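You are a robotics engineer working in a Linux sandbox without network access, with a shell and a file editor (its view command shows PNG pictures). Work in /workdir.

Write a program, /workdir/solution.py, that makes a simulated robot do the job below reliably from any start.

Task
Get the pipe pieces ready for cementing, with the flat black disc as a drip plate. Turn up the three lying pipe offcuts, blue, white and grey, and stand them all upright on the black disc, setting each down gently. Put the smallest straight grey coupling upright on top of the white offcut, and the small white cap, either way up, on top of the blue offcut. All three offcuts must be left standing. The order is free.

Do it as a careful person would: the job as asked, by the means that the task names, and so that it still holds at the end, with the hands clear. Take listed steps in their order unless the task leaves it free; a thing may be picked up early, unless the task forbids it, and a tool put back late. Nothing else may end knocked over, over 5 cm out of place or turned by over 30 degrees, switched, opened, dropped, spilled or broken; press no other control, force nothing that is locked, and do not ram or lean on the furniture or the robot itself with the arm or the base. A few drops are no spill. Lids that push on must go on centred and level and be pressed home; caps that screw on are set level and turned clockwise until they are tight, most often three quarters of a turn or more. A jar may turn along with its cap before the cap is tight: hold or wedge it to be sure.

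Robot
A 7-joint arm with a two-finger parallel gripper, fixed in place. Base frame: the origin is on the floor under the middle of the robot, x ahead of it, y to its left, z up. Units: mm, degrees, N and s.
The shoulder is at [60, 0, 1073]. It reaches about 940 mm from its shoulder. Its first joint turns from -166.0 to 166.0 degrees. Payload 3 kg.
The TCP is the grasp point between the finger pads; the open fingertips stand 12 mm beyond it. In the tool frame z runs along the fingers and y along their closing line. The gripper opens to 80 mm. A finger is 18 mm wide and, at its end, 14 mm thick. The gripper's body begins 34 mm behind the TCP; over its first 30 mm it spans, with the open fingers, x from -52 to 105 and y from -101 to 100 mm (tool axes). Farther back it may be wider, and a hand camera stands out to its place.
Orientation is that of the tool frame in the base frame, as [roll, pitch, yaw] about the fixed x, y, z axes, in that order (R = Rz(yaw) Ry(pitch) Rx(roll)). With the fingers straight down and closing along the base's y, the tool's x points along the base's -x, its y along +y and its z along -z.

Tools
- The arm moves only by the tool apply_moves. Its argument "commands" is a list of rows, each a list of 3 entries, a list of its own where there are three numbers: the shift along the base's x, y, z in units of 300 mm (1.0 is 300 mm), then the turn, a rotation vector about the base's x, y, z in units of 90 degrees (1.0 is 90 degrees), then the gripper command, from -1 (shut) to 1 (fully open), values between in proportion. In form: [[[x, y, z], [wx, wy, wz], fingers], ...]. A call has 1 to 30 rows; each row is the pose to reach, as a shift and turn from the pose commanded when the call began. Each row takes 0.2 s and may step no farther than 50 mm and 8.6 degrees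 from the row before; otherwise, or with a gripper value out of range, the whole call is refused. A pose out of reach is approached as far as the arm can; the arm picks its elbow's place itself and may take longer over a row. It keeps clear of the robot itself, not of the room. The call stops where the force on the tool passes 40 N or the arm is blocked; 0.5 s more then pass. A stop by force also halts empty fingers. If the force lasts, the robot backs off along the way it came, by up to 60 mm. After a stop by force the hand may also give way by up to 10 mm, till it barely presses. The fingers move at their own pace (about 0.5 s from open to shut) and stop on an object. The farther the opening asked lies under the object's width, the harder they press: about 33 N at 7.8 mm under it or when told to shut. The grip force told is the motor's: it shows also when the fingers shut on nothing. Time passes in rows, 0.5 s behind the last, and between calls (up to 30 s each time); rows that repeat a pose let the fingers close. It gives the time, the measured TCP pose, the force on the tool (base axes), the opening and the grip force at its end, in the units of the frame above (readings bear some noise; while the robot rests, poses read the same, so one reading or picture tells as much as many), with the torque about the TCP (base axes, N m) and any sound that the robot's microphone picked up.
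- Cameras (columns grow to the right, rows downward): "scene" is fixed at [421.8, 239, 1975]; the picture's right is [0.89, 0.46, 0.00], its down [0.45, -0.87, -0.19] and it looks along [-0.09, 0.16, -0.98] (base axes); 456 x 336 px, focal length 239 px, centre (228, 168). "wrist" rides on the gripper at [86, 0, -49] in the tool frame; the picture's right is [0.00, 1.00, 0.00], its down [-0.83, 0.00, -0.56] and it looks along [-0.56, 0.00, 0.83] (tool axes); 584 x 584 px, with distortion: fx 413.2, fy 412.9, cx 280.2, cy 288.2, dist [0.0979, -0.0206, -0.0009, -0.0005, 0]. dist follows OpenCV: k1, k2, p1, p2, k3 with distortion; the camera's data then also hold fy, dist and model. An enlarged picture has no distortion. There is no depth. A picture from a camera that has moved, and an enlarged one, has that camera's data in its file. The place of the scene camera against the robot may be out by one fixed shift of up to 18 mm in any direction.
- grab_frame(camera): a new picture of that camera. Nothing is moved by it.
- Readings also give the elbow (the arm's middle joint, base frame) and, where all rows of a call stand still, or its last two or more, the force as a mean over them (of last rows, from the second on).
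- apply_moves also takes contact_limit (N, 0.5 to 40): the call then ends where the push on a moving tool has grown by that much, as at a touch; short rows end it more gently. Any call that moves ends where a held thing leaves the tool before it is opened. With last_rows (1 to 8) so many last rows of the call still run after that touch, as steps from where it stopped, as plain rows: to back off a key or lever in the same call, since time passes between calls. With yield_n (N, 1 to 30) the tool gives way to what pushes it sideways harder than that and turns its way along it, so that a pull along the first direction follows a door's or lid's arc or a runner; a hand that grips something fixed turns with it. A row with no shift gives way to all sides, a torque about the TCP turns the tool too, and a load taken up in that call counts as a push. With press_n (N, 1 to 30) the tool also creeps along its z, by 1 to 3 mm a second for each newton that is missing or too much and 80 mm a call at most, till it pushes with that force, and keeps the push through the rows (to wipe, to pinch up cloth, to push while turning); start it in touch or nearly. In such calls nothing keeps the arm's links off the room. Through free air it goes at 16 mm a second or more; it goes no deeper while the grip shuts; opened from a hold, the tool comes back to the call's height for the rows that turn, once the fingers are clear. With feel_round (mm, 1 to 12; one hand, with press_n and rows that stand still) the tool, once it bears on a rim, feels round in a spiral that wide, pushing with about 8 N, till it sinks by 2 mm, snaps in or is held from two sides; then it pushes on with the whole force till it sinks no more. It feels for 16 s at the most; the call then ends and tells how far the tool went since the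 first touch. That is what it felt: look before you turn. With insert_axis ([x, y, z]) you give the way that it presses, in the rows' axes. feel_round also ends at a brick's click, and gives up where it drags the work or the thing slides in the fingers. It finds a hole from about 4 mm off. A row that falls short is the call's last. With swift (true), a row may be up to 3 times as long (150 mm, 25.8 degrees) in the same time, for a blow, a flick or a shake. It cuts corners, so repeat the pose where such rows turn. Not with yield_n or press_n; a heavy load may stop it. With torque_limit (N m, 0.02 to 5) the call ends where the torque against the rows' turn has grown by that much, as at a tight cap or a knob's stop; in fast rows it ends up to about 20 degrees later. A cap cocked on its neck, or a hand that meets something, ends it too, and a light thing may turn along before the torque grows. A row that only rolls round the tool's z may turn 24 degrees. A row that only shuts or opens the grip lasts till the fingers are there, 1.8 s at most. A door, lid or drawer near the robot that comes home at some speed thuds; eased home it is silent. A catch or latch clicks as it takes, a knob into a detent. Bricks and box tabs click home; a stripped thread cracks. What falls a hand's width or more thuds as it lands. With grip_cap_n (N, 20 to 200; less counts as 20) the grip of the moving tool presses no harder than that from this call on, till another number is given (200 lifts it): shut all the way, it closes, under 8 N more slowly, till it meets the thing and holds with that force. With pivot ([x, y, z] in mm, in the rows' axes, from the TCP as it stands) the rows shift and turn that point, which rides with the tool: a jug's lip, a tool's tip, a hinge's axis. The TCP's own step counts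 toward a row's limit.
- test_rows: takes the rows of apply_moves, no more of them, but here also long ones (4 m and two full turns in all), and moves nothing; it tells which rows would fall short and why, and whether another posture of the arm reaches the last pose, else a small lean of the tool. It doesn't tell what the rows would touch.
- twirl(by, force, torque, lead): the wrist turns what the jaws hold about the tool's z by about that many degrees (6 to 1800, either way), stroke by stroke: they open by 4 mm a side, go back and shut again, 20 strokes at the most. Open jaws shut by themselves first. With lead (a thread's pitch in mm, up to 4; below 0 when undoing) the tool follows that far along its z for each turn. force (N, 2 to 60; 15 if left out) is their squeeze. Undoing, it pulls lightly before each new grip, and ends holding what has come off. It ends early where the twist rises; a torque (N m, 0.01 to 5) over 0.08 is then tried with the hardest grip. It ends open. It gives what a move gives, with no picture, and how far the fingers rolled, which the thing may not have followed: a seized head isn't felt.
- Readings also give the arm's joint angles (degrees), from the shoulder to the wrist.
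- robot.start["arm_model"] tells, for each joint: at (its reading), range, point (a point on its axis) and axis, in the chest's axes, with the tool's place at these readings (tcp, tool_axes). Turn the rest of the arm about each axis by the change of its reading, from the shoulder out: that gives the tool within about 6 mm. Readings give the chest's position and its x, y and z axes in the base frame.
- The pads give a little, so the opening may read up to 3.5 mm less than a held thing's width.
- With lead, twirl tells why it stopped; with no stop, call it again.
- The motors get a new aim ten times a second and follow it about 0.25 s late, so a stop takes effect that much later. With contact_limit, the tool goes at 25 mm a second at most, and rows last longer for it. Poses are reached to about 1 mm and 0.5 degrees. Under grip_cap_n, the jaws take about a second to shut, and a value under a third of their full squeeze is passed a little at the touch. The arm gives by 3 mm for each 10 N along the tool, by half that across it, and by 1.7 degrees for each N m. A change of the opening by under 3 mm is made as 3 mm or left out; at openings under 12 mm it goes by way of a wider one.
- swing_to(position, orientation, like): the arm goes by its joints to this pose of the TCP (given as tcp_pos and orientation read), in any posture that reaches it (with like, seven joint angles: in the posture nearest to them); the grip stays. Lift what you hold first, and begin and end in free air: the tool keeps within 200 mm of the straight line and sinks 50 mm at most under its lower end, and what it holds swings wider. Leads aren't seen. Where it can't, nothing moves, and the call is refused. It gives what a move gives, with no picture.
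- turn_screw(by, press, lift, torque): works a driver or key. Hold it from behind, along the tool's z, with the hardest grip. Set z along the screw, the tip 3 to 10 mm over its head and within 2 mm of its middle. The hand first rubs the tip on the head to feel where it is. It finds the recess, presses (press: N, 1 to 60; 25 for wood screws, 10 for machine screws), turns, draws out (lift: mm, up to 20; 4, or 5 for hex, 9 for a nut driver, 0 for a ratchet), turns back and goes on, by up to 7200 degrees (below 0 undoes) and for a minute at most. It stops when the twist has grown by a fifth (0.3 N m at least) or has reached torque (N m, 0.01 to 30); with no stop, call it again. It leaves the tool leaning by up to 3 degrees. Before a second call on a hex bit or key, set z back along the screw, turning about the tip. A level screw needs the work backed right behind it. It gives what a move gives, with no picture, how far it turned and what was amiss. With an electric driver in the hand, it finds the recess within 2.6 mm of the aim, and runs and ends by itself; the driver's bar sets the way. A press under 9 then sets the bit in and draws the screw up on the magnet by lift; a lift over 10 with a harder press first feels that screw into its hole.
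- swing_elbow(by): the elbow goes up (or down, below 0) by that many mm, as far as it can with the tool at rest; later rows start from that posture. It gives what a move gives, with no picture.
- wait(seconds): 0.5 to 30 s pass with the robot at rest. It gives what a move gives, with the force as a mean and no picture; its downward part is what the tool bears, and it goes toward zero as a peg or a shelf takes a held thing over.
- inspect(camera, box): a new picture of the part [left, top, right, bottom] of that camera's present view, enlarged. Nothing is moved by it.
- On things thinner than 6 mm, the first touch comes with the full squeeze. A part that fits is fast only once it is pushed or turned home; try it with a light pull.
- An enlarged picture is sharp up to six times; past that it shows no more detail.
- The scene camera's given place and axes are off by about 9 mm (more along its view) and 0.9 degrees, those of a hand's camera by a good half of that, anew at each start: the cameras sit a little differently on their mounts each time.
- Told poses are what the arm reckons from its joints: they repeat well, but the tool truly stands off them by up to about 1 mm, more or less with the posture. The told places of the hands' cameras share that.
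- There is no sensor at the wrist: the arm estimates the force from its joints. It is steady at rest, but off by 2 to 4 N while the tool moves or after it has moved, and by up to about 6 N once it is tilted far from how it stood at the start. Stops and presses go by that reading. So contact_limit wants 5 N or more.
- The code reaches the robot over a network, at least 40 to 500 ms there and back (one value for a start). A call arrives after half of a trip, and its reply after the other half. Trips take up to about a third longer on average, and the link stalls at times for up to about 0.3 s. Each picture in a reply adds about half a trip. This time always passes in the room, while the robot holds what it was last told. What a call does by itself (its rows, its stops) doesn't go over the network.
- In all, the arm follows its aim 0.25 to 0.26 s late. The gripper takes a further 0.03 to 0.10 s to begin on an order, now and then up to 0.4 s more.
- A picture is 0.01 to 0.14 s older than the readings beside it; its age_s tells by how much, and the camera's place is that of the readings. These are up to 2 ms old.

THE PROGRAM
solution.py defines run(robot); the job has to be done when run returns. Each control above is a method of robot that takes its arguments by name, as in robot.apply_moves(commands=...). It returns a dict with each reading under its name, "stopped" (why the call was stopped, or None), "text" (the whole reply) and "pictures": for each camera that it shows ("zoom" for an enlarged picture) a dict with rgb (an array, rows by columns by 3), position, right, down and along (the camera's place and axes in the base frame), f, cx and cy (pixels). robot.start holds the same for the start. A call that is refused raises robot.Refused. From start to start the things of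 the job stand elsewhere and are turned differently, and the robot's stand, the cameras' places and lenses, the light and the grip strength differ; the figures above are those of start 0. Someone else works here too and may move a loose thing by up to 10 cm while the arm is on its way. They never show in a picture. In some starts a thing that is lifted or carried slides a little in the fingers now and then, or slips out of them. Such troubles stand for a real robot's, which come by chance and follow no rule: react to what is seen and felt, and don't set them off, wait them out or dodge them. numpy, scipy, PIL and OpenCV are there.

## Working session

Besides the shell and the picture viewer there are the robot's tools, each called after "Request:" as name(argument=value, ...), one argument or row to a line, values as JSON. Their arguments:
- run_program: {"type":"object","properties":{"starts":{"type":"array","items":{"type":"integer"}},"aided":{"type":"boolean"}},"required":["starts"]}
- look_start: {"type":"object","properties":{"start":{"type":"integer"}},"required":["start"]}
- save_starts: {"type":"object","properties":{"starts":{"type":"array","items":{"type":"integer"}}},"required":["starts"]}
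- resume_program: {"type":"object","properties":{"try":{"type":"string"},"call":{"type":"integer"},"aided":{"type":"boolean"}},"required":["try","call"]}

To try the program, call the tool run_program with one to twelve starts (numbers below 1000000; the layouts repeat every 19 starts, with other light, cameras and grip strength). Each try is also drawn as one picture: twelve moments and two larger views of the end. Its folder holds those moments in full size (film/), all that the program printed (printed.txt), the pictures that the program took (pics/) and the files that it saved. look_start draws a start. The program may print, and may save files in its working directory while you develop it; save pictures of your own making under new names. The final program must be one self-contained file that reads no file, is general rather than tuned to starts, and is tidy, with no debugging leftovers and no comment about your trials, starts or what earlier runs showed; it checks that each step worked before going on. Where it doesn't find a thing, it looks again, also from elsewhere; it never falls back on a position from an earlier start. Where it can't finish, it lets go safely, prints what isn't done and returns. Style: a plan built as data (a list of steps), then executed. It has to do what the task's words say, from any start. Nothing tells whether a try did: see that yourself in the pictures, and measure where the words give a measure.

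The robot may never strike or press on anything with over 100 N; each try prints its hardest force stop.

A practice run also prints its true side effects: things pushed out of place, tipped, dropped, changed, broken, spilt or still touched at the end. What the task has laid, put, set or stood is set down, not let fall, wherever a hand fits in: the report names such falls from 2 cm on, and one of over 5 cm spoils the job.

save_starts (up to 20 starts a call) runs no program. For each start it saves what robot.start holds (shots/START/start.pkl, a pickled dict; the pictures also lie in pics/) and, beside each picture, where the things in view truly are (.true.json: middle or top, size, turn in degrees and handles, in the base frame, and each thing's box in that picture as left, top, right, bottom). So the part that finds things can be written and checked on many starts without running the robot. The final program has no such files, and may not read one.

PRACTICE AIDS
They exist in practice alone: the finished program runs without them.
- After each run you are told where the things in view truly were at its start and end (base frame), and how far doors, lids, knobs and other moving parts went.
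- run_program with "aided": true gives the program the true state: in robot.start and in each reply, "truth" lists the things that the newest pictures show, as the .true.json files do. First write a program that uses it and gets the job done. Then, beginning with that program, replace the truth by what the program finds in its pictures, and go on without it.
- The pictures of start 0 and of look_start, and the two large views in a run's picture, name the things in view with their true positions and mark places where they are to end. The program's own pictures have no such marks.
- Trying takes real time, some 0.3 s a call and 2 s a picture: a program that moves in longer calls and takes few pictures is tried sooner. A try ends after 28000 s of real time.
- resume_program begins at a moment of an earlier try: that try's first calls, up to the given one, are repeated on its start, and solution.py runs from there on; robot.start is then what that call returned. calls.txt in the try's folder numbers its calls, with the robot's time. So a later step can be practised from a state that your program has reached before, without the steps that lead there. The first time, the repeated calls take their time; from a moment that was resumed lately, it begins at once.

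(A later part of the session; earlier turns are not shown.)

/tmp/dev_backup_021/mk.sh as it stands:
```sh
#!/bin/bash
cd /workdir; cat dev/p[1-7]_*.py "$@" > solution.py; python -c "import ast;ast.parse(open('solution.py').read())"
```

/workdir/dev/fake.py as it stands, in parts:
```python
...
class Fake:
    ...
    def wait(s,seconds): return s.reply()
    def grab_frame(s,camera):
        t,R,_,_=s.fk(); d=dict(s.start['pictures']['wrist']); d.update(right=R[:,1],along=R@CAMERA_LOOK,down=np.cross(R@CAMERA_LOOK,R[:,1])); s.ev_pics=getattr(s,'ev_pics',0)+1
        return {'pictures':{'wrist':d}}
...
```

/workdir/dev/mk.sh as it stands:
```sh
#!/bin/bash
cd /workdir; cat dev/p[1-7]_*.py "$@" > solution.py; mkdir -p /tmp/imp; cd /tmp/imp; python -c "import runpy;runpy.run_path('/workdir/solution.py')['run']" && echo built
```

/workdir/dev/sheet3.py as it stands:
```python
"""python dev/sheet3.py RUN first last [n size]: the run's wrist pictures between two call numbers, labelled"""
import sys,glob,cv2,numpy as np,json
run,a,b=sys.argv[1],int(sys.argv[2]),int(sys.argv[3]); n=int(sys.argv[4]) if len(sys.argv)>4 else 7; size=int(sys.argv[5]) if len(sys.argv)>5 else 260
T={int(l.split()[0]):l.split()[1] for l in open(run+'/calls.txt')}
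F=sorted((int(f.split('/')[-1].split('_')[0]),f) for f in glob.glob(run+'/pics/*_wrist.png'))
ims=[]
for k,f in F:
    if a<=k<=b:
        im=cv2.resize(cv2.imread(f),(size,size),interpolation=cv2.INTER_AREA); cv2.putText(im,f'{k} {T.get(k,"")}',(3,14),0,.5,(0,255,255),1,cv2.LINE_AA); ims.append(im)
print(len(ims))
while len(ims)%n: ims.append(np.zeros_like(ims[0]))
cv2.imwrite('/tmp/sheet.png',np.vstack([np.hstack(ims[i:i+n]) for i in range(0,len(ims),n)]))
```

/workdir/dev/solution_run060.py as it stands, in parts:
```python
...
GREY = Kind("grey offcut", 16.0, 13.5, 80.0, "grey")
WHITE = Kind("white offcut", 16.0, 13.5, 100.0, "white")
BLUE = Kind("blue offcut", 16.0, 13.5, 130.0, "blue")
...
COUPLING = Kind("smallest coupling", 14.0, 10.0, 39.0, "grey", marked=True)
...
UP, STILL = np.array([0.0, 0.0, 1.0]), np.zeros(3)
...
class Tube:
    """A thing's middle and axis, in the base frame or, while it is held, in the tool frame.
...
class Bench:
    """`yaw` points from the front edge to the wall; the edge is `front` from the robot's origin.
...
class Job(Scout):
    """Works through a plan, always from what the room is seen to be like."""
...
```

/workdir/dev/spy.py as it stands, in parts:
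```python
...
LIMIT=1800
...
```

View /tmp/sheet.png

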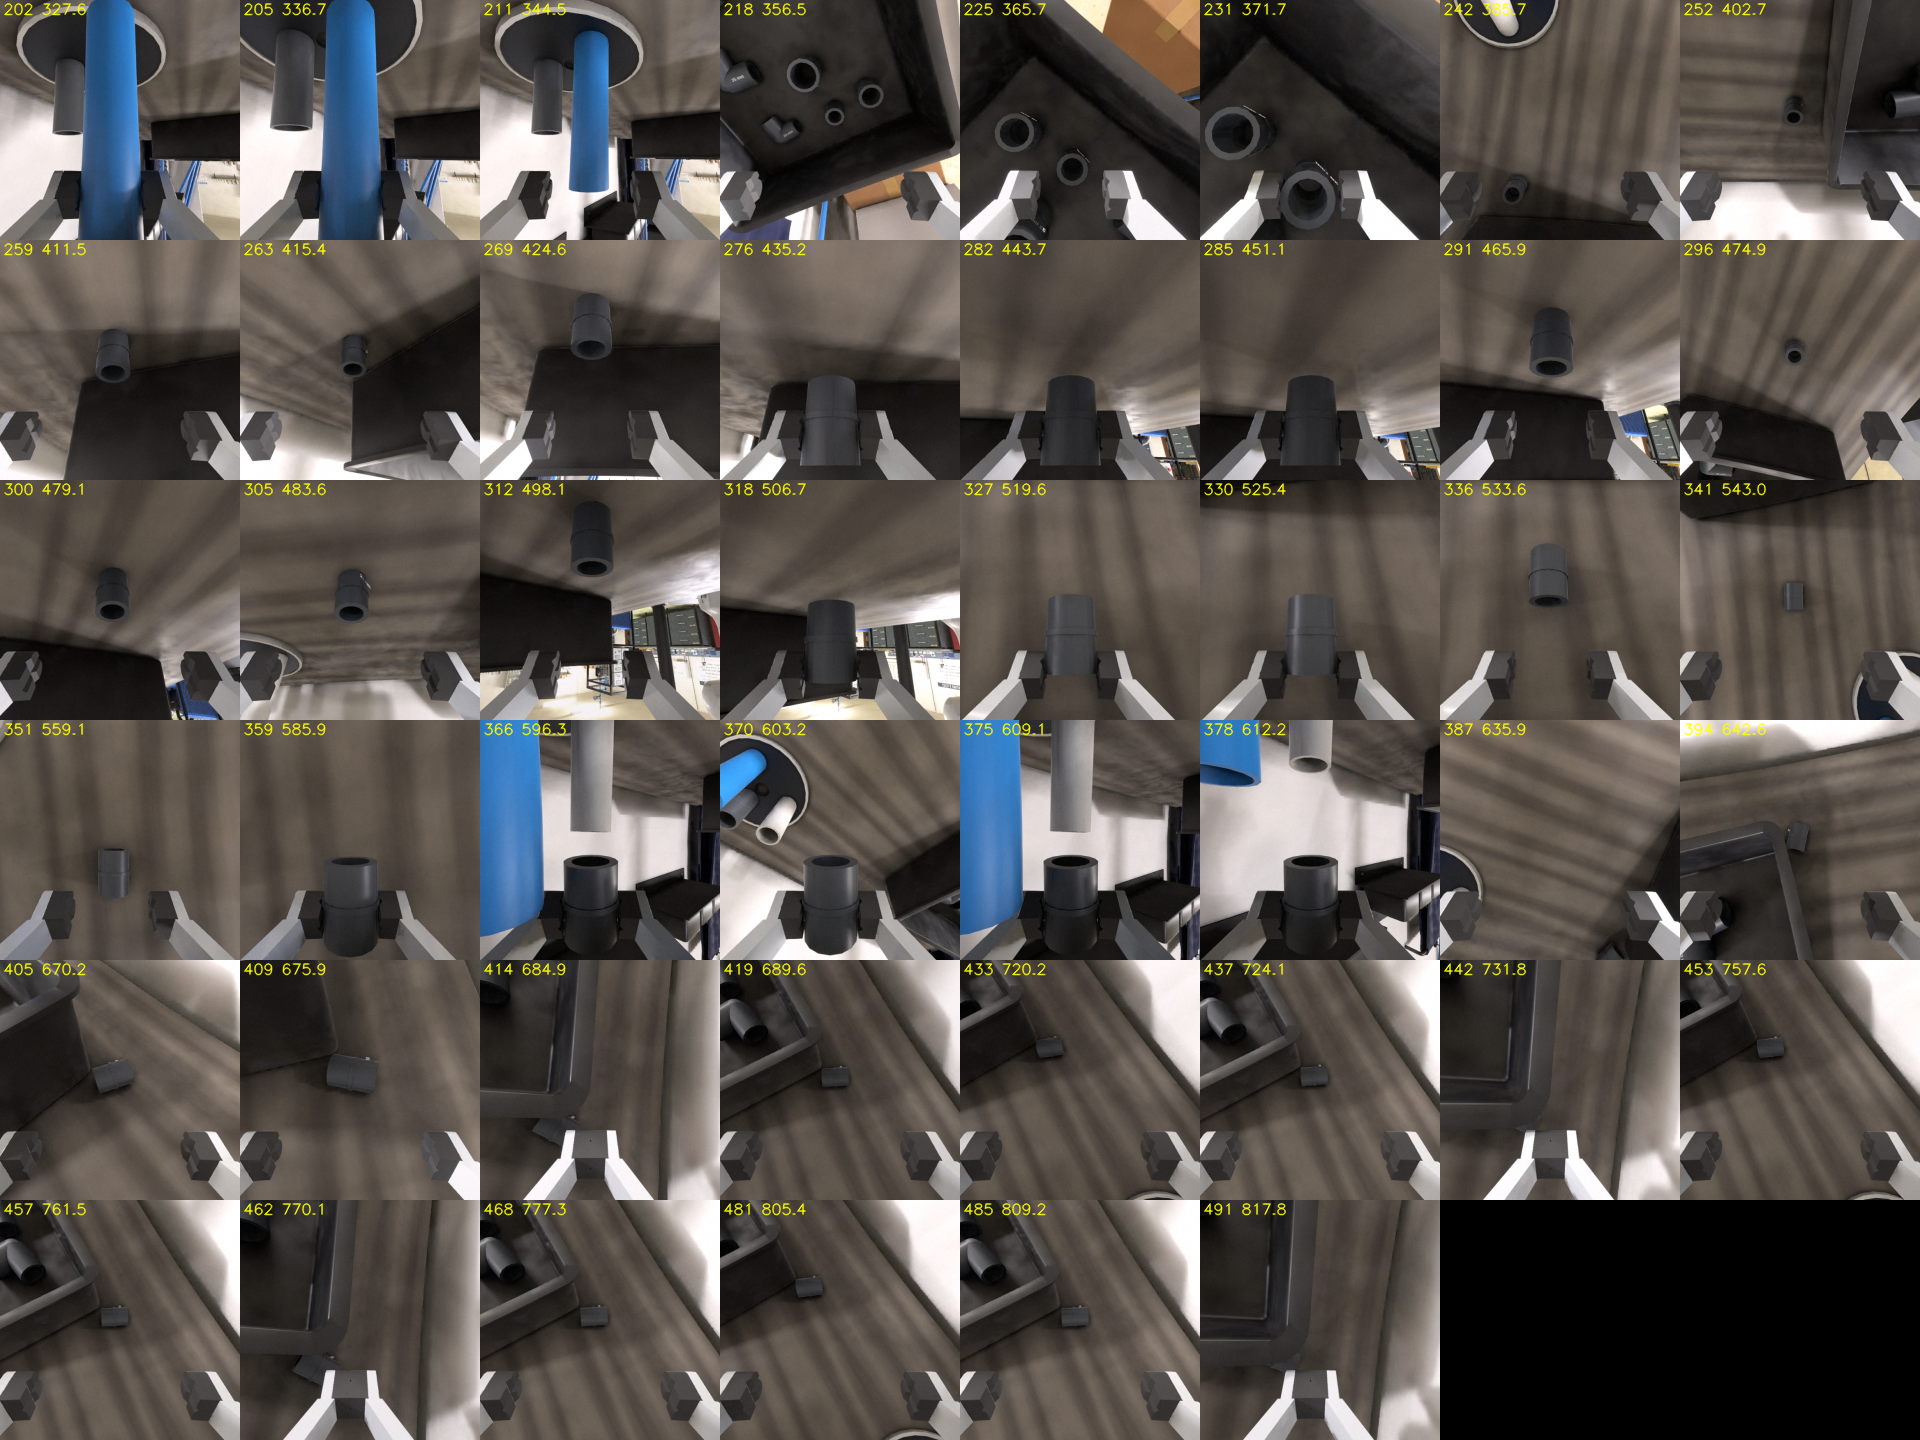

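```bash
cd /workdir; python dev/sheet3.py runs/060_start537 880 1260 9 210; cat dev/res3.py; cat dev/p2_plan.py
```

```text
47
# dev only: resume with everything but the cap in place (needs spy.py, aided)
_fb=find_bench
def find_bench(pictures,near=None): return Bench(0.0,386.0) if near is None else _fb(pictures,near)
_survey2=Job.survey
def survey(s):
    _survey2(s); room=s.room
    for k,c in ((GREY,(709,-313,907)),(WHITE,(679,-256,917)),(BLUE,(647,-325,932)),(COUPLING,(680,-256,987))):
        room.tubes[k]=Tube(k,np.array(c,float),UP,int(k==COUPLING))
    room.tubes.setdefault(DISC,Tube(DISC,np.array([684.,-300.,863.5]),UP))
Job.survey=survey
# --------------------------------------------------------------------------- the robot's own shape

def loft(layers, spacing=12.0):
    """Points on the skin of a body whose cross-sections are given as (z, x0, x1, y0, y1)."""
    def steps(a, b, size):
        return np.linspace(a, b, int(np.ceil(size / spacing)) + 1)

    layers = np.array(layers, float)
    cuts = [layers[0]]
    for a, b in zip(layers, layers[1:]):
        cuts += list(steps(a, b, abs(b[0] - a[0]))[1:])
    return np.array([(x, y, z) for i, (z, x0, x1, y0, y1) in enumerate(cuts)
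                     for x in steps(x0, x1, x1 - x0) for y in steps(y0, y1, y1 - y0)
                     if i == 0 or x in (x0, x1) or y in (y0, y1)])


def balls(points, radius):
    return np.c_[points, np.full(len(points), radius)]


FINGER = balls(loft([(12, -9, 9, 0, 14), (-8, -9, 9, 0, 15), (-24, -11, 11, 12, 26),
                     (-34, -11, 11, 12, 26)], 9.0), 1.5)
PALM = np.vstack([
    balls(loft([(-34, -18, 18, -94, 94), (-46, -21, 21, -101, 100), (-94, -31, 31, -104, 102),
                (-118, -30, 30, -104, 102)]), 4.0),
    balls(loft([(-46, -52, -31, -17, 17), (-86, -52, -31, -17, 17)]), 4.0),
    balls(loft([(-47, 94, 96, -21, 21), (-62, 75, 107, -21, 21), (-68, 78, 111, -21, 21),
                (-83, 90, 92, -21, 21)]), 8.0),
    balls(np.linspace((30, 0, -92), (80, 0, -68), 6), 9.0),
    balls(np.linspace((0, 0, -140), (0, 0, -255), 5), 58.0),
    balls(np.array([(0, -65, -135)]), 42.0),
])


LEVER = 300.0                                            # mm that count as much as a radian
LEAST_BEND = 8.0                                         # of the wrist, which may flip as it goes through straight
EASY_FOLD, FULL_FOLD = 14.0, 4.0                         # what the elbow keeps from its end
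MOST_TWIST = 80.0                                        # of the forearm, while the elbow is folded tightly


def hand_shape(opening, held=None):
    """The hand, with what it holds, as balls (x, y, z, radius with a margin) in the tool frame."""
    finger = FINGER + (0, opening / 2, 0, 0)
    parts = [PALM, finger, finger * (1, -1, 1, 1)]
    if held is not None:
        parts.append(balls(held.skin(), 0.0))
    return np.vstack(parts)


class Arm:
    """The arm's kinematics, to tell beforehand what it reaches and where its wrist will be."""

    def __init__(self, start):
        model, chest = start["arm_model"], np.array(start["chest axes"])
        self.at, self.range = np.array(model["at"]), np.array(model["range"])
        self.points = np.array(model["point"]) @ chest + start["chest position"]
        self.axes = np.array(model["axis"]) @ chest
        self.tcp = np.array(model["tcp"]) @ chest + start["chest position"]
        self.tool = (np.array(model["tool_axes"]) @ chest).T
        self.shoulder = self.points[1]
        self.fold = EASY_FOLD

    def forward(self, joints):
        turn, shift = np.tile(np.eye(3), (len(joints), 1, 1)), np.zeros((len(joints), 3))
        points, axes = [], []
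        for point, axis, angle in zip(self.points, self.axes, (joints - self.at).T):
            points.append(turn @ point + shift)
            axes.append(turn @ axis)
            turn = turn @ Rotation.from_rotvec(np.outer(angle, axis), degrees=True).as_matrix()
            shift = points[-1] - turn @ point
        return turn @ self.tcp + shift, turn @ self.tool, np.stack(points, 1), np.stack(axes, 1)

    def step(self, joints, poses, rest=0.0):
        """The least change of the joints toward the poses, and the error before it; `rest` lifts the elbow."""
        tcp, tool, points, axes = self.forward(joints)
        twist = Rotation.from_matrix(tool_axes(poses) @ tool.transpose(0, 2, 1)).as_rotvec()
        error = np.c_[(poses[:, :3] - tcp) / LEVER, twist][..., None]
        jac = np.concatenate([np.cross(axes, tcp[:, None] - points) / LEVER, axes], 2)
        pull = -rest * np.radians(joints * (0, 0, 1, 0, 0.3, 0, 0))[..., None]
        gram = jac.transpose(0, 2, 1) @ jac + 2e-3 * np.eye(6)
        change = np.degrees(pull + jac @ np.linalg.solve(gram, error - jac.transpose(0, 2, 1) @ pull))
        return np.clip(change[..., 0], -25, 25), np.linalg.norm(error[..., 0], axis=1)

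    def solve(self, poses):
        """Per pose: whether it is reached with the elbow on top, and the joint angles."""
        facing = bearing(poses[:, :3] - 200 * tool_axes(poses)[:, :, 2] - self.shoulder)
        joints = np.tile([0.0, 15, 0, 115, 0, 50, 0], (len(poses), 1))
        joints[:, 0], joints[:, 6] = facing, facing - poses[:, 3]
        joints[:, 5] -= poses[:, 4] * np.cos(np.radians(joints[:, 6]))
        low, high = self.range[:, 0] + (5, 5, 5, 21, 10, 0, 8), self.range[:, 1] - (5, 5, 5, self.fold, 10, 4, 8)
        low[5] = LEAST_BEND
        for rest in np.r_[np.full(14, 0.5), np.zeros(6)]:
            change, error = self.step(joints, poses, rest)
            joints = np.clip(joints + change, low, high)
        tight = joints[:, 3] > self.range[3, 1] - EASY_FOLD + 0.5
        return (error < 0.006) & ~(tight & (np.abs(joints[:, 4]) > MOST_TWIST)), joints

    def track(self, joints, poses):
        """The joint angles that the real arm goes through, as it follows these poses with the least turning."""
        trail = [joints[None]]
        for pose in np.repeat(poses[:, None], 2, axis=0):
            trail.append(trail[-1] + self.step(trail[-1], pose)[0])
        return np.vstack(trail)

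    def links(self, joints):
        """Points along the wrist and the forearm."""
        _, _, points, axes = self.forward(joints)
        wrist, across, forearm = points[:, 5], axes[:, 5], axes[:, 4]
        return np.stack([wrist, wrist + 70 * across, wrist - 70 * across, wrist - 110 * forearm,
                         wrist - 220 * forearm, points[:, 3]], 1)


# --------------------------------------------------------------------------- planning of moves

LINK_RADIUS = 68.0
TRAVEL_MARGIN, HEADROOM = 14.0, 42.0                     # from things, and over the bench top
HOVER = 65.0


def stretch(a, b, mm, degrees):
    """How many steps of the given size lie between two poses."""
    return max(np.linalg.norm((b - a)[:3]) / mm, np.linalg.norm((b - a)[3:]) / degrees)


def sampled(path, mm=12.0, degrees=5.0):
    legs = [np.linspace(a, b, int(stretch(a, b, mm, degrees)) + 2)[1:] for a, b in zip(path, path[1:])]
    return np.vstack([path[0]] + legs)


def ranked(cost):
    """Indices of the finite costs, the lowest first."""
    return np.argsort(cost)[:np.isfinite(cost).sum()]


class Planner:
    """Finds poses and paths that keep the hand, its load and the arm off the room."""

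    def __init__(self, arm, room):
        self.arm, self.room = arm, room
        self.random = np.random.default_rng(0)

    def gaps(self, poses, shape):
        """The hand's distance from each solid thing (rows) at each pose (columns)."""
        gaps = []
        for some in np.array_split(poses, len(poses) // 40 + 1):     # a few at a time, to spare memory
            points = some[:, None, :3] + shape[:, :3] @ tool_axes(some).transpose(0, 2, 1)
            gaps.append((self.room.distances(points) - shape[:, 3]).min(2))
        return np.hstack(gaps)

    def gap(self, poses, shape):
        return self.gaps(poses, shape).min(0)

    def strain(self, poses):
        """How awkward each pose is for the arm; infinite where it is out of reach or in the way."""
        reached, joints = self.arm.solve(poses)
        clear = self.room.distances(self.arm.links(joints)).min((0, 2)) > LINK_RADIUS
        to_limit = np.minimum(joints - self.arm.range[:, 0], self.arm.range[:, 1] - joints)
        cost = (np.maximum(0, 1 - to_limit / 35) ** 2).sum(1) + (joints[:, 2] / 45) ** 2 + (joints[:, 4] / 90) ** 2
        return np.where(reached & clear, cost + np.maximum(0, 1 - joints[:, 5] / 30) ** 2, np.inf)

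    def rate(self, outer, inner, shape):
        """Cost of going straight between each outer and inner pose; infinite where that fails."""
        cost = self.strain(inner) if len(inner) else np.zeros(0)
        for part in np.linspace(0, 1, 6):
            alive = np.flatnonzero(np.isfinite(cost))
            if not len(alive):
                break
            poses = inner[alive] + part * (outer - inner)[alive]
            gaps = self.gaps(poses, shape)
            cost[alive] += np.where(gaps.min(0) > 0, (np.clip(1 - gaps / 15, 0, 1) ** 2).sum(0), np.inf)
            if part == 1:
                cost[alive] = (cost[alive] + self.strain(poses)) / 2
        return cost

    def hover(self, poses, distance=HOVER):
        """Where the hand closes in from: overhead or, under the shelf, drawn back along its fingers."""
        under = self.room.bench.depth(poses[..., :3]) > SHELF_FRONT
        return shifted(poses, distance * np.where(under[..., None], -tool_axes(poses)[..., 2], UP))

    def azimuths(self, point, step=15.0):
        """The hand's azimuths that the last joint may allow at this place."""
        return bearing(point - self.arm.shoulder) + np.arange(-135.0, 225.0, step)

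    def passable(self, path, shape):
        """Whether a path keeps its distance; next to its ends it may be as close as they are."""
        poses = sampled(path)
        ends = self.gaps(poses[[0, -1]], shape)
        margins = np.r_[HEADROOM, np.full(len(ends) - 1, TRAVEL_MARGIN)][:, None]
        moved = np.r_[0, np.cumsum(np.linalg.norm(np.diff(poses, axis=0) * (1, 1, 1, 2, 2, 2), axis=1))]
        allowed = [np.minimum(end[:, None], margins) - 1.0 + margins * np.maximum(way - 60, 0) / 70
                   for end, way in zip(ends.T, (moved, moved[-1] - moved))]
        need = np.minimum(margins, np.minimum(*allowed))
        for part in (slice(2, None, 4), slice(None)):
            if np.any(self.gaps(poses[part], shape) < need[:, part]):
                return False
        return bool(np.isfinite(self.strain(poses[2:-1:2])).all()) if len(poses) > 3 else True

    def suits_arm(self, joints, path):
        """Whether the arm, setting out with these joint angles, keeps its wrist bent and off the room."""
        trail = self.arm.track(joints, sampled(path, 25.0, 6.0))
        beyond = np.maximum(self.arm.range[:, 0] - trail, trail - self.arm.range[:, 1])
        return (beyond.max() < 1 and trail[:, 5].min() > min(LEAST_BEND / 2, joints[5] - 2)
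                and self.room.distances(self.arm.links(trail)).min() > LINK_RADIUS - 12)

    def routes(self, start, joints, goals, shape):
        """Clear paths to one goal after another, the low and direct ones first and the awkward ones last."""
        awkward = []
        for goal in goals[self.gap(goals, shape) > 0][:8]:
            for path in itertools.islice(filter(partial(self.passable, shape=shape), self.route_ideas(start, goal)), 6):
                if self.suits_arm(joints, path):
                    yield path
                else:
                    awkward.append(path)
        yield from awkward

    def route_ideas(self, start, goal):
        back = -heading(self.room.bench.yaw)
        yield [start, goal]
        for height, retreat in sorted(itertools.product((15, 35, 60, 90, 130, 180), (0, 70, 150)),
                                      key=lambda pair: pair[0] + 0.8 * pair[1]):
            ends = []
            for pose in (start, goal):
                drawn = shifted(pose, back * np.clip(self.room.bench.depth(pose[:3]) - 150, 0, retreat))
                ends.append([pose, drawn, shifted(drawn, height * UP)])
            yield ends[0] + ends[1][::-1]
            level = max(start[2], goal[2]) + height - 15
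            ends[0][2], ends[1][2] = (np.r_[end[2][:2], level, end[2][3:]] for end in ends)
            yield ends[0] + ends[1][::-1]
        for _ in range(300):
            ends = []
            for pose in (start, goal):
                away = self.random.uniform(0, 120) * unit(self.random.normal(size=3) + 1.5 * UP + back)
                ends.append(shifted(pose, away * (1, 1, away[2] > 0)))
            middle = (ends[0] + ends[1]) / 2 + self.random.normal(size=6) * (70, 70, 0, 25, 15, 0)
            middle[2] += self.random.uniform(0, 200)
            yield [start, ends[0], middle, ends[1], goal]

    def viewpoints(self, target, distance, slant, azimuth, shape, sides=(0.0,)):
        """Poses from which the hand camera sees the target about as asked, the best first.

        `sides` tells how far to the left or right of the picture's middle the target may show.
        """
        choices = np.array(list(itertools.product(self.azimuths(target), (-62, -48, -34, -22, -10, 2, 14),
                                                  (0.8, 1.0, 1.25), sides)))
        poses = posed(STILL, choices[:, 0], choices[:, 1])
        axes = tool_axes(poses)
        look = unit(axes @ CAMERA_LOOK + choices[:, 3:] * axes[..., 1])
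        poses[:, :3] = target - distance * choices[:, 2:3] * look - axes @ CAMERA_PLACE
        cost = (((np.degrees(np.arccos(-look[:, 2])) - slant) / 22) ** 2 + np.abs(poses[:, 3] - azimuth) / 60
                + 4 * np.abs(choices[:, 2] - 1))
        gaps = self.gaps(poses, shape)
        clear = (gaps[0] > HEADROOM) & (gaps.min(0) > 22)
        if not clear.any():
            return poses[clear]
        sight_lines = target - look[clear, None] * np.arange(35.0, 0.8 * distance, 6)[:, None]
        hidden = self.room.distances(sight_lines).min((0, 2)) < 8
        return poses[clear][ranked(cost[clear] + 3 * hidden + self.strain(poses[clear]))]


# --------------------------------------------------------------------------- planning of grips

@dataclass(frozen=True)
class Grip:
    """`lean` is the hand's tilt once the thing is upright, `depth` the pads' distance from its top.

    A grip `askew` takes a lying thing at any angle, which only serves to get it out of a tight place.
    """
    lean: float
    depth: float
    opening: float
    askew: bool = False


def fingertips(tilt):
    """How far the fingers reach below the TCP at this tilt, with a little to spare."""
    return 2.5 - (FINGER[:, :3] @ tool_axes(posed(STILL, 0, tilt))[2]).min()


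def grips(kind, leans):
    """The grips with these leans, first with room to spare and then in ever tighter forms."""
    for spare, part in ((14.0, 1.0), (9.0, 0.7), (8.0, 0.1)):
        for lean in leans:
            depth = min(part * min(20.0, kind.length / 3.5), kind.length - fingertips(lean))
            yield Grip(lean, depth, 2 * kind.radius + spare)


def release_opening(kind):
    return 2 * kind.radius + 13.0


def pick_poses(tube, grip, azimuths):
    """Hand poses that take the tube in this grip."""
    if tube.upright:
        tilt, ups = grip.lean, np.tile(UP, (len(azimuths), 1))
    else:
        side = 1.0 if grip.lean > 0 else -1.0
        tilt = grip.lean - 90 * side
        if not grip.askew:
            turns = bearing(tube.axis) + np.arange(-540.0, 541.0, 180.0)
            azimuths = turns[(turns >= azimuths[0]) & (turns <= azimuths[-1])]
            if abs(grip.lean) <= 60:                        # to be stood up, so the right way up
                azimuths = azimuths[side * tube.way * (heading(azimuths) @ tube.axis) >= 0]
        ups = side * heading(azimuths)
    places = tube.centre + ups * (tube.kind.length / 2 - grip.depth)
    ground = tube.centre[2] - (tube.kind.length / 2 if tube.upright else tube.kind.radius * FLAT)
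    places[:, 2] = np.maximum(places[:, 2], ground + fingertips(tilt))
    if tube.upright and tube.way < 0:                       # to be laid down, so short of its axis
        places -= 4.5 * np.sign(tilt) * heading(azimuths)
    return posed(places, azimuths, tilt)


def rake_poses(tube, pull, middle_azimuth, opening, on_top):
    """Hand poses with the fingertips behind the thing, or on top of it, to draw it toward `pull`.

    Of open fingers only the trailing one is used. That, a tilt or a roll keeps the palm off a wall.
    """
    turn, tilt, roll, depth = np.array(list(itertools.product(
        (90.0, -90.0) if opening else np.arange(0.0, 360, 45), np.arange(-40.0, 41, 10),
        (0.0, 8.0, 14.0, 19.0) if opening else (0.0, -20.0, 20.0, -38.0, 38.0),
        (0.0,) if on_top else (18.0, 10.0, 5.0)))).T
    side = np.where(turn < 0, -1, 1)
    poses = posed(STILL, nearest_turn(pull + turn, middle_azimuth), tilt, side * roll)
    axes, way, skin = tool_axes(poses), heading(pull), tube.skin() - tube.centre
    finger = FINGER[:, :3] + (0, opening / 2, 0)
    points = finger if opening else np.vstack([finger, finger * (1, -1, 1)])
    points = points * np.c_[side ** 2, side, side ** 2][:, None] @ axes.transpose(0, 2, 1)
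    lowest = points[..., 2].min(1)
    low = points[..., 2] < (lowest + 1.5 * depth + 3)[:, None]
    tips = (points * low[..., None]).sum(1) / low.sum(1)[:, None]
    if not on_top:
        tips += np.outer(np.where(low, points @ way, -np.inf).max(1) - tips @ way + (skin @ -way).max() + 3, way)
    tips[:, 2] = lowest + depth - skin[:, 2].max()
    poses[:, :3] = tube.centre - tips
    return poses[on_top | (axes[..., 2] @ way > -0.45)]     # a finger that leans over the thing would pin it


def as_held(tube, grip, origin, axes):
    """The tube in the tool frame, its axis pointing to the end that is to be on top."""
    held = tube.in_tool(origin, axes)
    if grip.askew:
        return held
    up = tool_axes(posed(STILL, 0, grip.lean))[2]
    flip = 1 if held.axis @ up > 0 else -1
    return Tube(tube.kind, held.centre * (1, 0, 1), flip * unit(held.axis * (1, 0, 1)), flip * tube.way)


def place_poses(held, centres, azimuths, upright=True):
    """Hand poses that bring the held thing's middle to these places, standing or lying."""
    tilt = np.degrees(np.arctan2(-held.axis[0], -held.axis[2]))
    if not upright:
        tilt -= 90 * np.sign(tilt)
    poses = posed(centres, azimuths, tilt)
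    poses[:, :3] -= tool_axes(poses) @ held.centre
    return poses


def standoff(poses):
    """Where the hand waits before setting down, and goes afterwards: drawn back if it leans."""
    back = -45 * np.sign(poses[..., 4:5]) * heading(poses[..., 3]) + 16 * UP
    away = np.where(np.abs(poses[..., 4:5]) > 25, back, 50 * UP)
    return np.concatenate([poses[..., :3] + away, poses[..., 3:]], -1)
```

View /tmp/sheet.png

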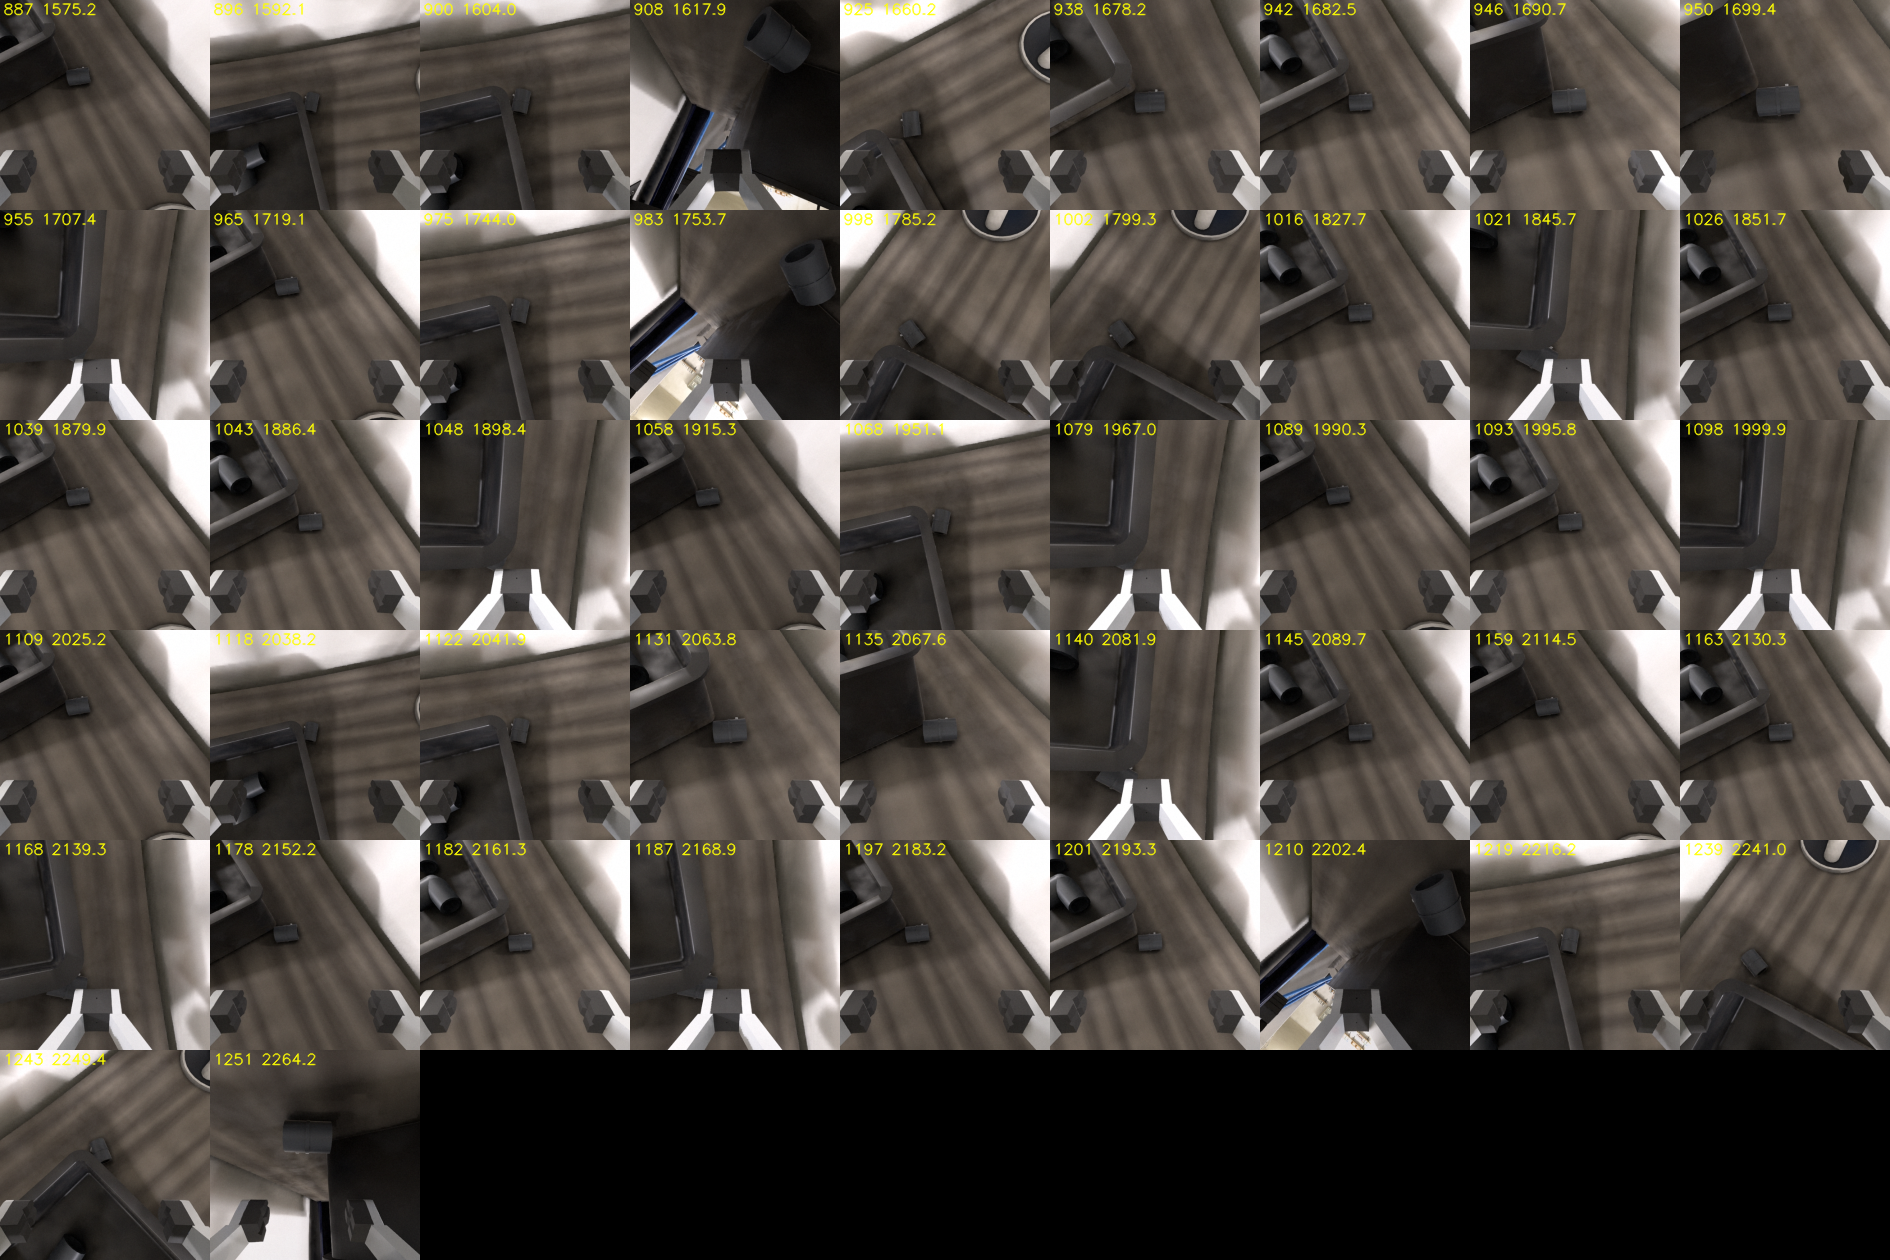

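```bash
cd /workdir; ls runs/060_start537/pics/*.png | sed 's/.*\///; s/_wrist.png//' | sort -n | tr '\n' ' '; echo; awk '$4=="grab_frame"{printf "%s ",$1}' runs/060_start537/calls.txt; echo; cat runs/060_start537/pics/378_wrist.json; sed -n 1,40p dev/res2.py; sed -n 1,40p dev/res.py
```

```text
000 000_scene.png 004 009 015 021 026 031 035 041 045 050 056 062 067 075 082 092 095 101 107 111 119 126 135 141 148 154 163 167 172 178 182 187 194 202 205 211 218 225 231 242 252 259 263 269 276 282 285 291 296 300 305 312 318 327 330 336 341 351 359 366 370 375 378 387 394 405 409 414 419 433 437 442 453 457 462 468 481 485 491 501 505 511 516 529 533 539 549 553 557 561 565 571 581 593 601 616 625 634 645 655 659 664 675 679 684 689 702 712 723 734 738 742 746 750 755 760 774 778 783 793 797 802 807 821 830 839 854 863 868 873 887 896 900 908 925 938 942 946 950 955 965 975 983 998 1002 1016 1021 1026 1039 1043 1048 1058 1068 1079 1089 1093 1098 1109 1118 1122 1131 1135 1140 1145 1159 1163 1168 1178 1182 1187 1197 1201 1210 1219 1239 1243 1251 1262 1272 1276 1282 1293 1299 1305 1311 1314 1319 1324 
4 8 13 18 22 26 30 34 38 42 47 52 56 62 68 76 79 84 89 93 100 106 114 119 125 131 139 142 147 152 156 161 167 174 177 182 189 195 201 211 220 226 230 236 242 248 251 256 261 265 270 276 282 290 293 298 303 313 320 327 331 335 338 347 353 363 367 372 377 390 394 399 409 413 418 423 436 440 445 455 459 464 469 482 486 491 501 505 509 513 517 522 532 543 551 565 574 583 593 603 607 612 622 626 631 636 649 658 669 679 683 687 691 695 700 705 718 722 727 737 741 746 751 764 773 782 796 805 810 815 828 837 841 849 865 878 882 886 890 895 905 914 922 937 941 954 959 964 977 981 986 996 1005 1016 1026 1030 1035 1045 1054 1058 1067 1071 1076 1081 1094 1098 1103 1113 1117 1122 1132 1136 1145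 1153 1173 1177 1185 1196 1206 1210 1215 1226 1232 1238 1244 1247 1252 1257 
{"position": [724.4, 212.8, 1014.4], "right": [-0.9991, 0.0407, -0.0033], "down": [-0.0049, -0.0381, 0.9993], "along": [0.0406, 0.9985, 0.0382], "f": 413.2, "cx": 280.2, "cy": 288.2, "fy": 412.9, "dist": [0.0979, -0.0206, -0.0009, -0.0005, 0], "model": "radial", "age_s": 0.037}# dev only: resume with everything but the cap in place (needs spy.py, aided)
_fb=find_bench
def find_bench(pictures,near=None): return Bench(45.2,384.0) if near is None else _fb(pictures,near)
_survey2=Job.survey
def survey(s):
    _survey2(s); room=s.room
    for k,c in ((GREY,(834,156,907)),(WHITE,(775,186,917)),(BLUE,(791,103,932)),(COUPLING,(776,185,987))):
        room.tubes[k]=Tube(k,np.array(c,float),UP,int(k==COUPLING))
    room.tubes.setdefault(DISC,Tube(DISC,np.array([805.,151.,863.5]),UP))
Job.survey=survey
# dev only: resume in mid-job with an empty hand (needs spy.py, aided). BENCH0 is set per try.
_fb=find_bench
def find_bench(pictures,near=None): return BENCH0 if near is None else _fb(pictures,near)
_survey2=Job.survey
def survey(s):
    _survey2(s); room=s.room
    for k in (GREY,WHITE,BLUE):
        t=SPY.truth.get(k.name)
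        if t and min(t['tilt'],180-t['tilt'])<10: room.tubes[k]=Tube(k,np.array(t['centre'],float),UP)
    if COUPLING in room.tubes: room.tubes[COUPLING]=replace(room.tubes[COUPLING],way=0)
Job.survey=survey
_ct=Hand.change_posture
def change_posture(s,j):
    say('  SWING from',s.joints,'to',j.round()); _ct(s,j)
Hand.change_posture=change_posture
```

```bash
cd /workdir; cat > dev/res4.py <<'E'


# dev only: resume in mid-job with an empty hand (needs spy.py, aided). BENCH0 and STANDING are set per try.
_rb=Job.rough_bench
Job.rough_bench=lambda s,*p: _rb(s,*p) if p else BENCH0
_survey2=Job.survey
def survey(s):
    _survey2(s); room=s.room
    for k,c in STANDING: room.tubes[k]=Tube(k,np.array(c,float),UP)
    if COUPLING in room.tubes: room.tubes[COUPLING]=replace(room.tubes[COUPLING],way=0)
    room.span=min(room.span[0],-450),room.span[1]
Job.survey=survey
E
cat > /tmp/h537.py <<'E'
BENCH0=Bench(45.,380.,doubt=60.); LIMIT=1000
STANDING=((GREY,(793,333,907)),(WHITE,(731,348,917)),(BLUE,(762,277,932)))
E
dev/mk.sh dev/spy.py dev/res4.py /tmp/h537.py; sed -n 345,356p runs/060_start537/calls.txt
```

```text
built
345 548.8 s apply_moves
346 550.0 s wait
347 550.2 s grab_frame
348 551.2 s test_rows
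349 554.7 s apply_moves
350 555.6 s swing_elbow
351 559.1 s apply_moves
352 560.3 s wait
353 560.5 s grab_frame
354 572.4 s test_rows
355 573.9 s apply_moves
356 577.8 s apply_moves
```

Request:
resume_program(
  try="060_start537",
  call=353,
  aided=true,
)

```text
start 537: the program crashed; ended at 561 s after 0 calls; force stops 0; side effects: coupling tipped; picture: runs/061_start537/film.png
truly, at the start (base frame, mm): pipe offcut middle [438.0, 283.0, 875.0], turned -45.0 degrees; reactor disc middle [767.0, 320.0, 863.0], turned 17.0 degrees; pipe coupling middle [163.0, 659.0, 884.0], turned -136.0 degrees; pipe offcut middle [566.0, 170.0, 875.0], turned -45.0 degrees; pipe offcut middle [668.0, 32.0, 875.0], turned -45.0 degrees; end cap middle [608.0, 100.0, 868.0], turned 81.0 degrees; parts tray middle [283.0, 594.0, 915.0], turned -132.0 degrees; pipe coupling middle [220.0, 615.0, 892.0], turned -131.0 degrees; pipe coupling middle [129.0, 610.0, 887.0], turned -121.0 degrees; pipe elbow middle [382.0, 588.0, 883.0], turned -122.0 degrees; pipe elbow middle [319.0, 655.0, 880.0], turned -138.0 degrees; small parts bin middle [534.0, 704.0, 1200.0], turned -135.0 degrees
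truly, at the end (base frame, mm): pipe offcut middle [731.0, 348.0, 917.0], turned 126.0 degrees; reactor disc middle [767.0, 320.0, 863.0], turned 17.0 degrees; pipe coupling middle [556.0, 558.0, 875.0], turned 117.0 degrees; pipe offcut middle [794.0, 333.0, 907.0], turned 9.0 degrees; pipe offcut middle [762.0, 277.0, 932.0], turned 21.0 degrees; end cap middle [608.0, 100.0, 868.0], turned 81.0 degrees; pipe elbow middle [382.0, 588.0, 883.0], turned -122.0 degrees; thread tape middle [534.0, 704.0, 1182.0], turned 169.0 degrees; small parts bin middle [534.0, 704.0, 1200.0], turned -135.0 degrees; parts tray middle [283.0, 594.0, 915.0], turned -132.0 degrees; cable gland middle [689.0, 548.0, 1219.0], turned 168.0 degrees; small parts bin middle [689.0, 548.0, 1230.0], turned -135.0 degrees; flare nut middle [456.0, 781.0, 1184.0], turned -155.0 degrees; small parts bin middle [456.0, 781.0, 1200.0], turned -135.0 degrees; pipe coupling middle [220.0, 615.0, 892.0], turned -131.0 degrees; flare nut middle [767.0, 470.0, 1214.0], turned 101.0 degrees
robot time 0 pictures 0
Traceback (most recent call last):
  File "solution.py", line 1997, in run
    try: _run(spy)
         ~~~~^^^^^
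  File "solution.py", line 1903, in run
    job = Job(robot, PLAN)
  File "solution.py", line 1995, in keep
    def keep(s,*a): spy.job=s; s.hand=Hand(spy); init(s,*a)
                                                 ~~~~^^^^^^
  File "solution.py", line 1523, in __init__
    super().__init__(robot)
    ~~~~~~~~~~~~~~~~^^^^^^^
  File "solution.py", line 1282, in __init__
    self.overview = [Picture(first["scene"]), self.hand.as_picture(first["wrist"])]
                             ~~~~~^^^^^^^^^
KeyError: 'scene'
```

```bash
cd /workdir; cat >> dev/res4.py <<'E'
_run4=run
def run(robot):
    robot.start=dict(robot.wait(seconds=0.5),arm_model=robot.start['arm_model'],**{k:robot.start[k] for k in ('chest axes','chest position')})
    robot.start['pictures']={c:robot.grab_frame(camera=c)['pictures'][c] for c in ('scene','wrist')}
    _run4(robot)
E
dev/mk.sh dev/spy.py dev/res4.py /tmp/h537.py
```

```text
built
```

Request:
resume_program(
  try="060_start537",
  call=353,
  aided=true,
)

```text
start 537: the program ran to its end; ended at 1003 s after 205 calls; force stops 0; side effects: coupling tipped; picture: runs/062_start537/film.png
truly, at the start (base frame, mm): pipe offcut middle [438.0, 283.0, 875.0], turned -45.0 degrees; reactor disc middle [767.0, 320.0, 863.0], turned 17.0 degrees; pipe coupling middle [163.0, 659.0, 884.0], turned -136.0 degrees; pipe offcut middle [566.0, 170.0, 875.0], turned -45.0 degrees; pipe offcut middle [668.0, 32.0, 875.0], turned -45.0 degrees; end cap middle [608.0, 100.0, 868.0], turned 81.0 degrees; parts tray middle [283.0, 594.0, 915.0], turned -132.0 degrees; pipe coupling middle [220.0, 615.0, 892.0], turned -131.0 degrees; pipe coupling middle [129.0, 610.0, 887.0], turned -121.0 degrees; pipe elbow middle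 [382.0, 588.0, 883.0], turned -122.0 degrees; pipe elbow middle [319.0, 655.0, 880.0], turned -138.0 degrees; small parts bin middle [534.0, 704.0, 1200.0], turned -135.0 degrees
truly, at the end (base frame, mm): pipe offcut middle [731.0, 348.0, 917.0], turned 126.0 degrees; reactor disc middle [767.0, 320.0, 863.0], turned 17.0 degrees; pipe coupling middle [556.0, 559.0, 875.0], turned 117.0 degrees; pipe offcut middle [794.0, 333.0, 907.0], turned 9.0 degrees; pipe offcut middle [762.0, 277.0, 932.0], turned 21.0 degrees; end cap middle [608.0, 100.0, 868.0], turned 81.0 degrees; cable gland middle [689.0, 548.0, 1219.0], turned 168.0 degrees; small parts bin middle [689.0, 548.0, 1230.0], turned -135.0 degrees; pipe elbow middle [382.0, 588.0, 883.0], turned -122.0 degrees; thread tape middle [534.0, 704.0, 1182.0], turned 169.0 degrees; flare nut middle [767.0, 470.0, 1214.0], turned 101.0 degrees; small parts bin middle [534.0, 704.0, 1200.0], turned -135.0 degrees; small parts bin middle [767.0, 470.0, 1230.0], turned -135.0 degrees; parts tray middle [283.0, 594.0, 915.0], turned -132.0 degrees; pipe elbow middle [318.0, 655.0, 880.0], turned -138.0 degrees; thread tape middle [845.0, 392.0, 1212.0], turned -19.0 degrees
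Stopped early: RuntimeError('practice time limit').
Not done: the smallest coupling is not seen standing on the white offcut.
Not done: the white cap is not seen standing on the blue offcut.
robot time 1002.6 pictures 27
```

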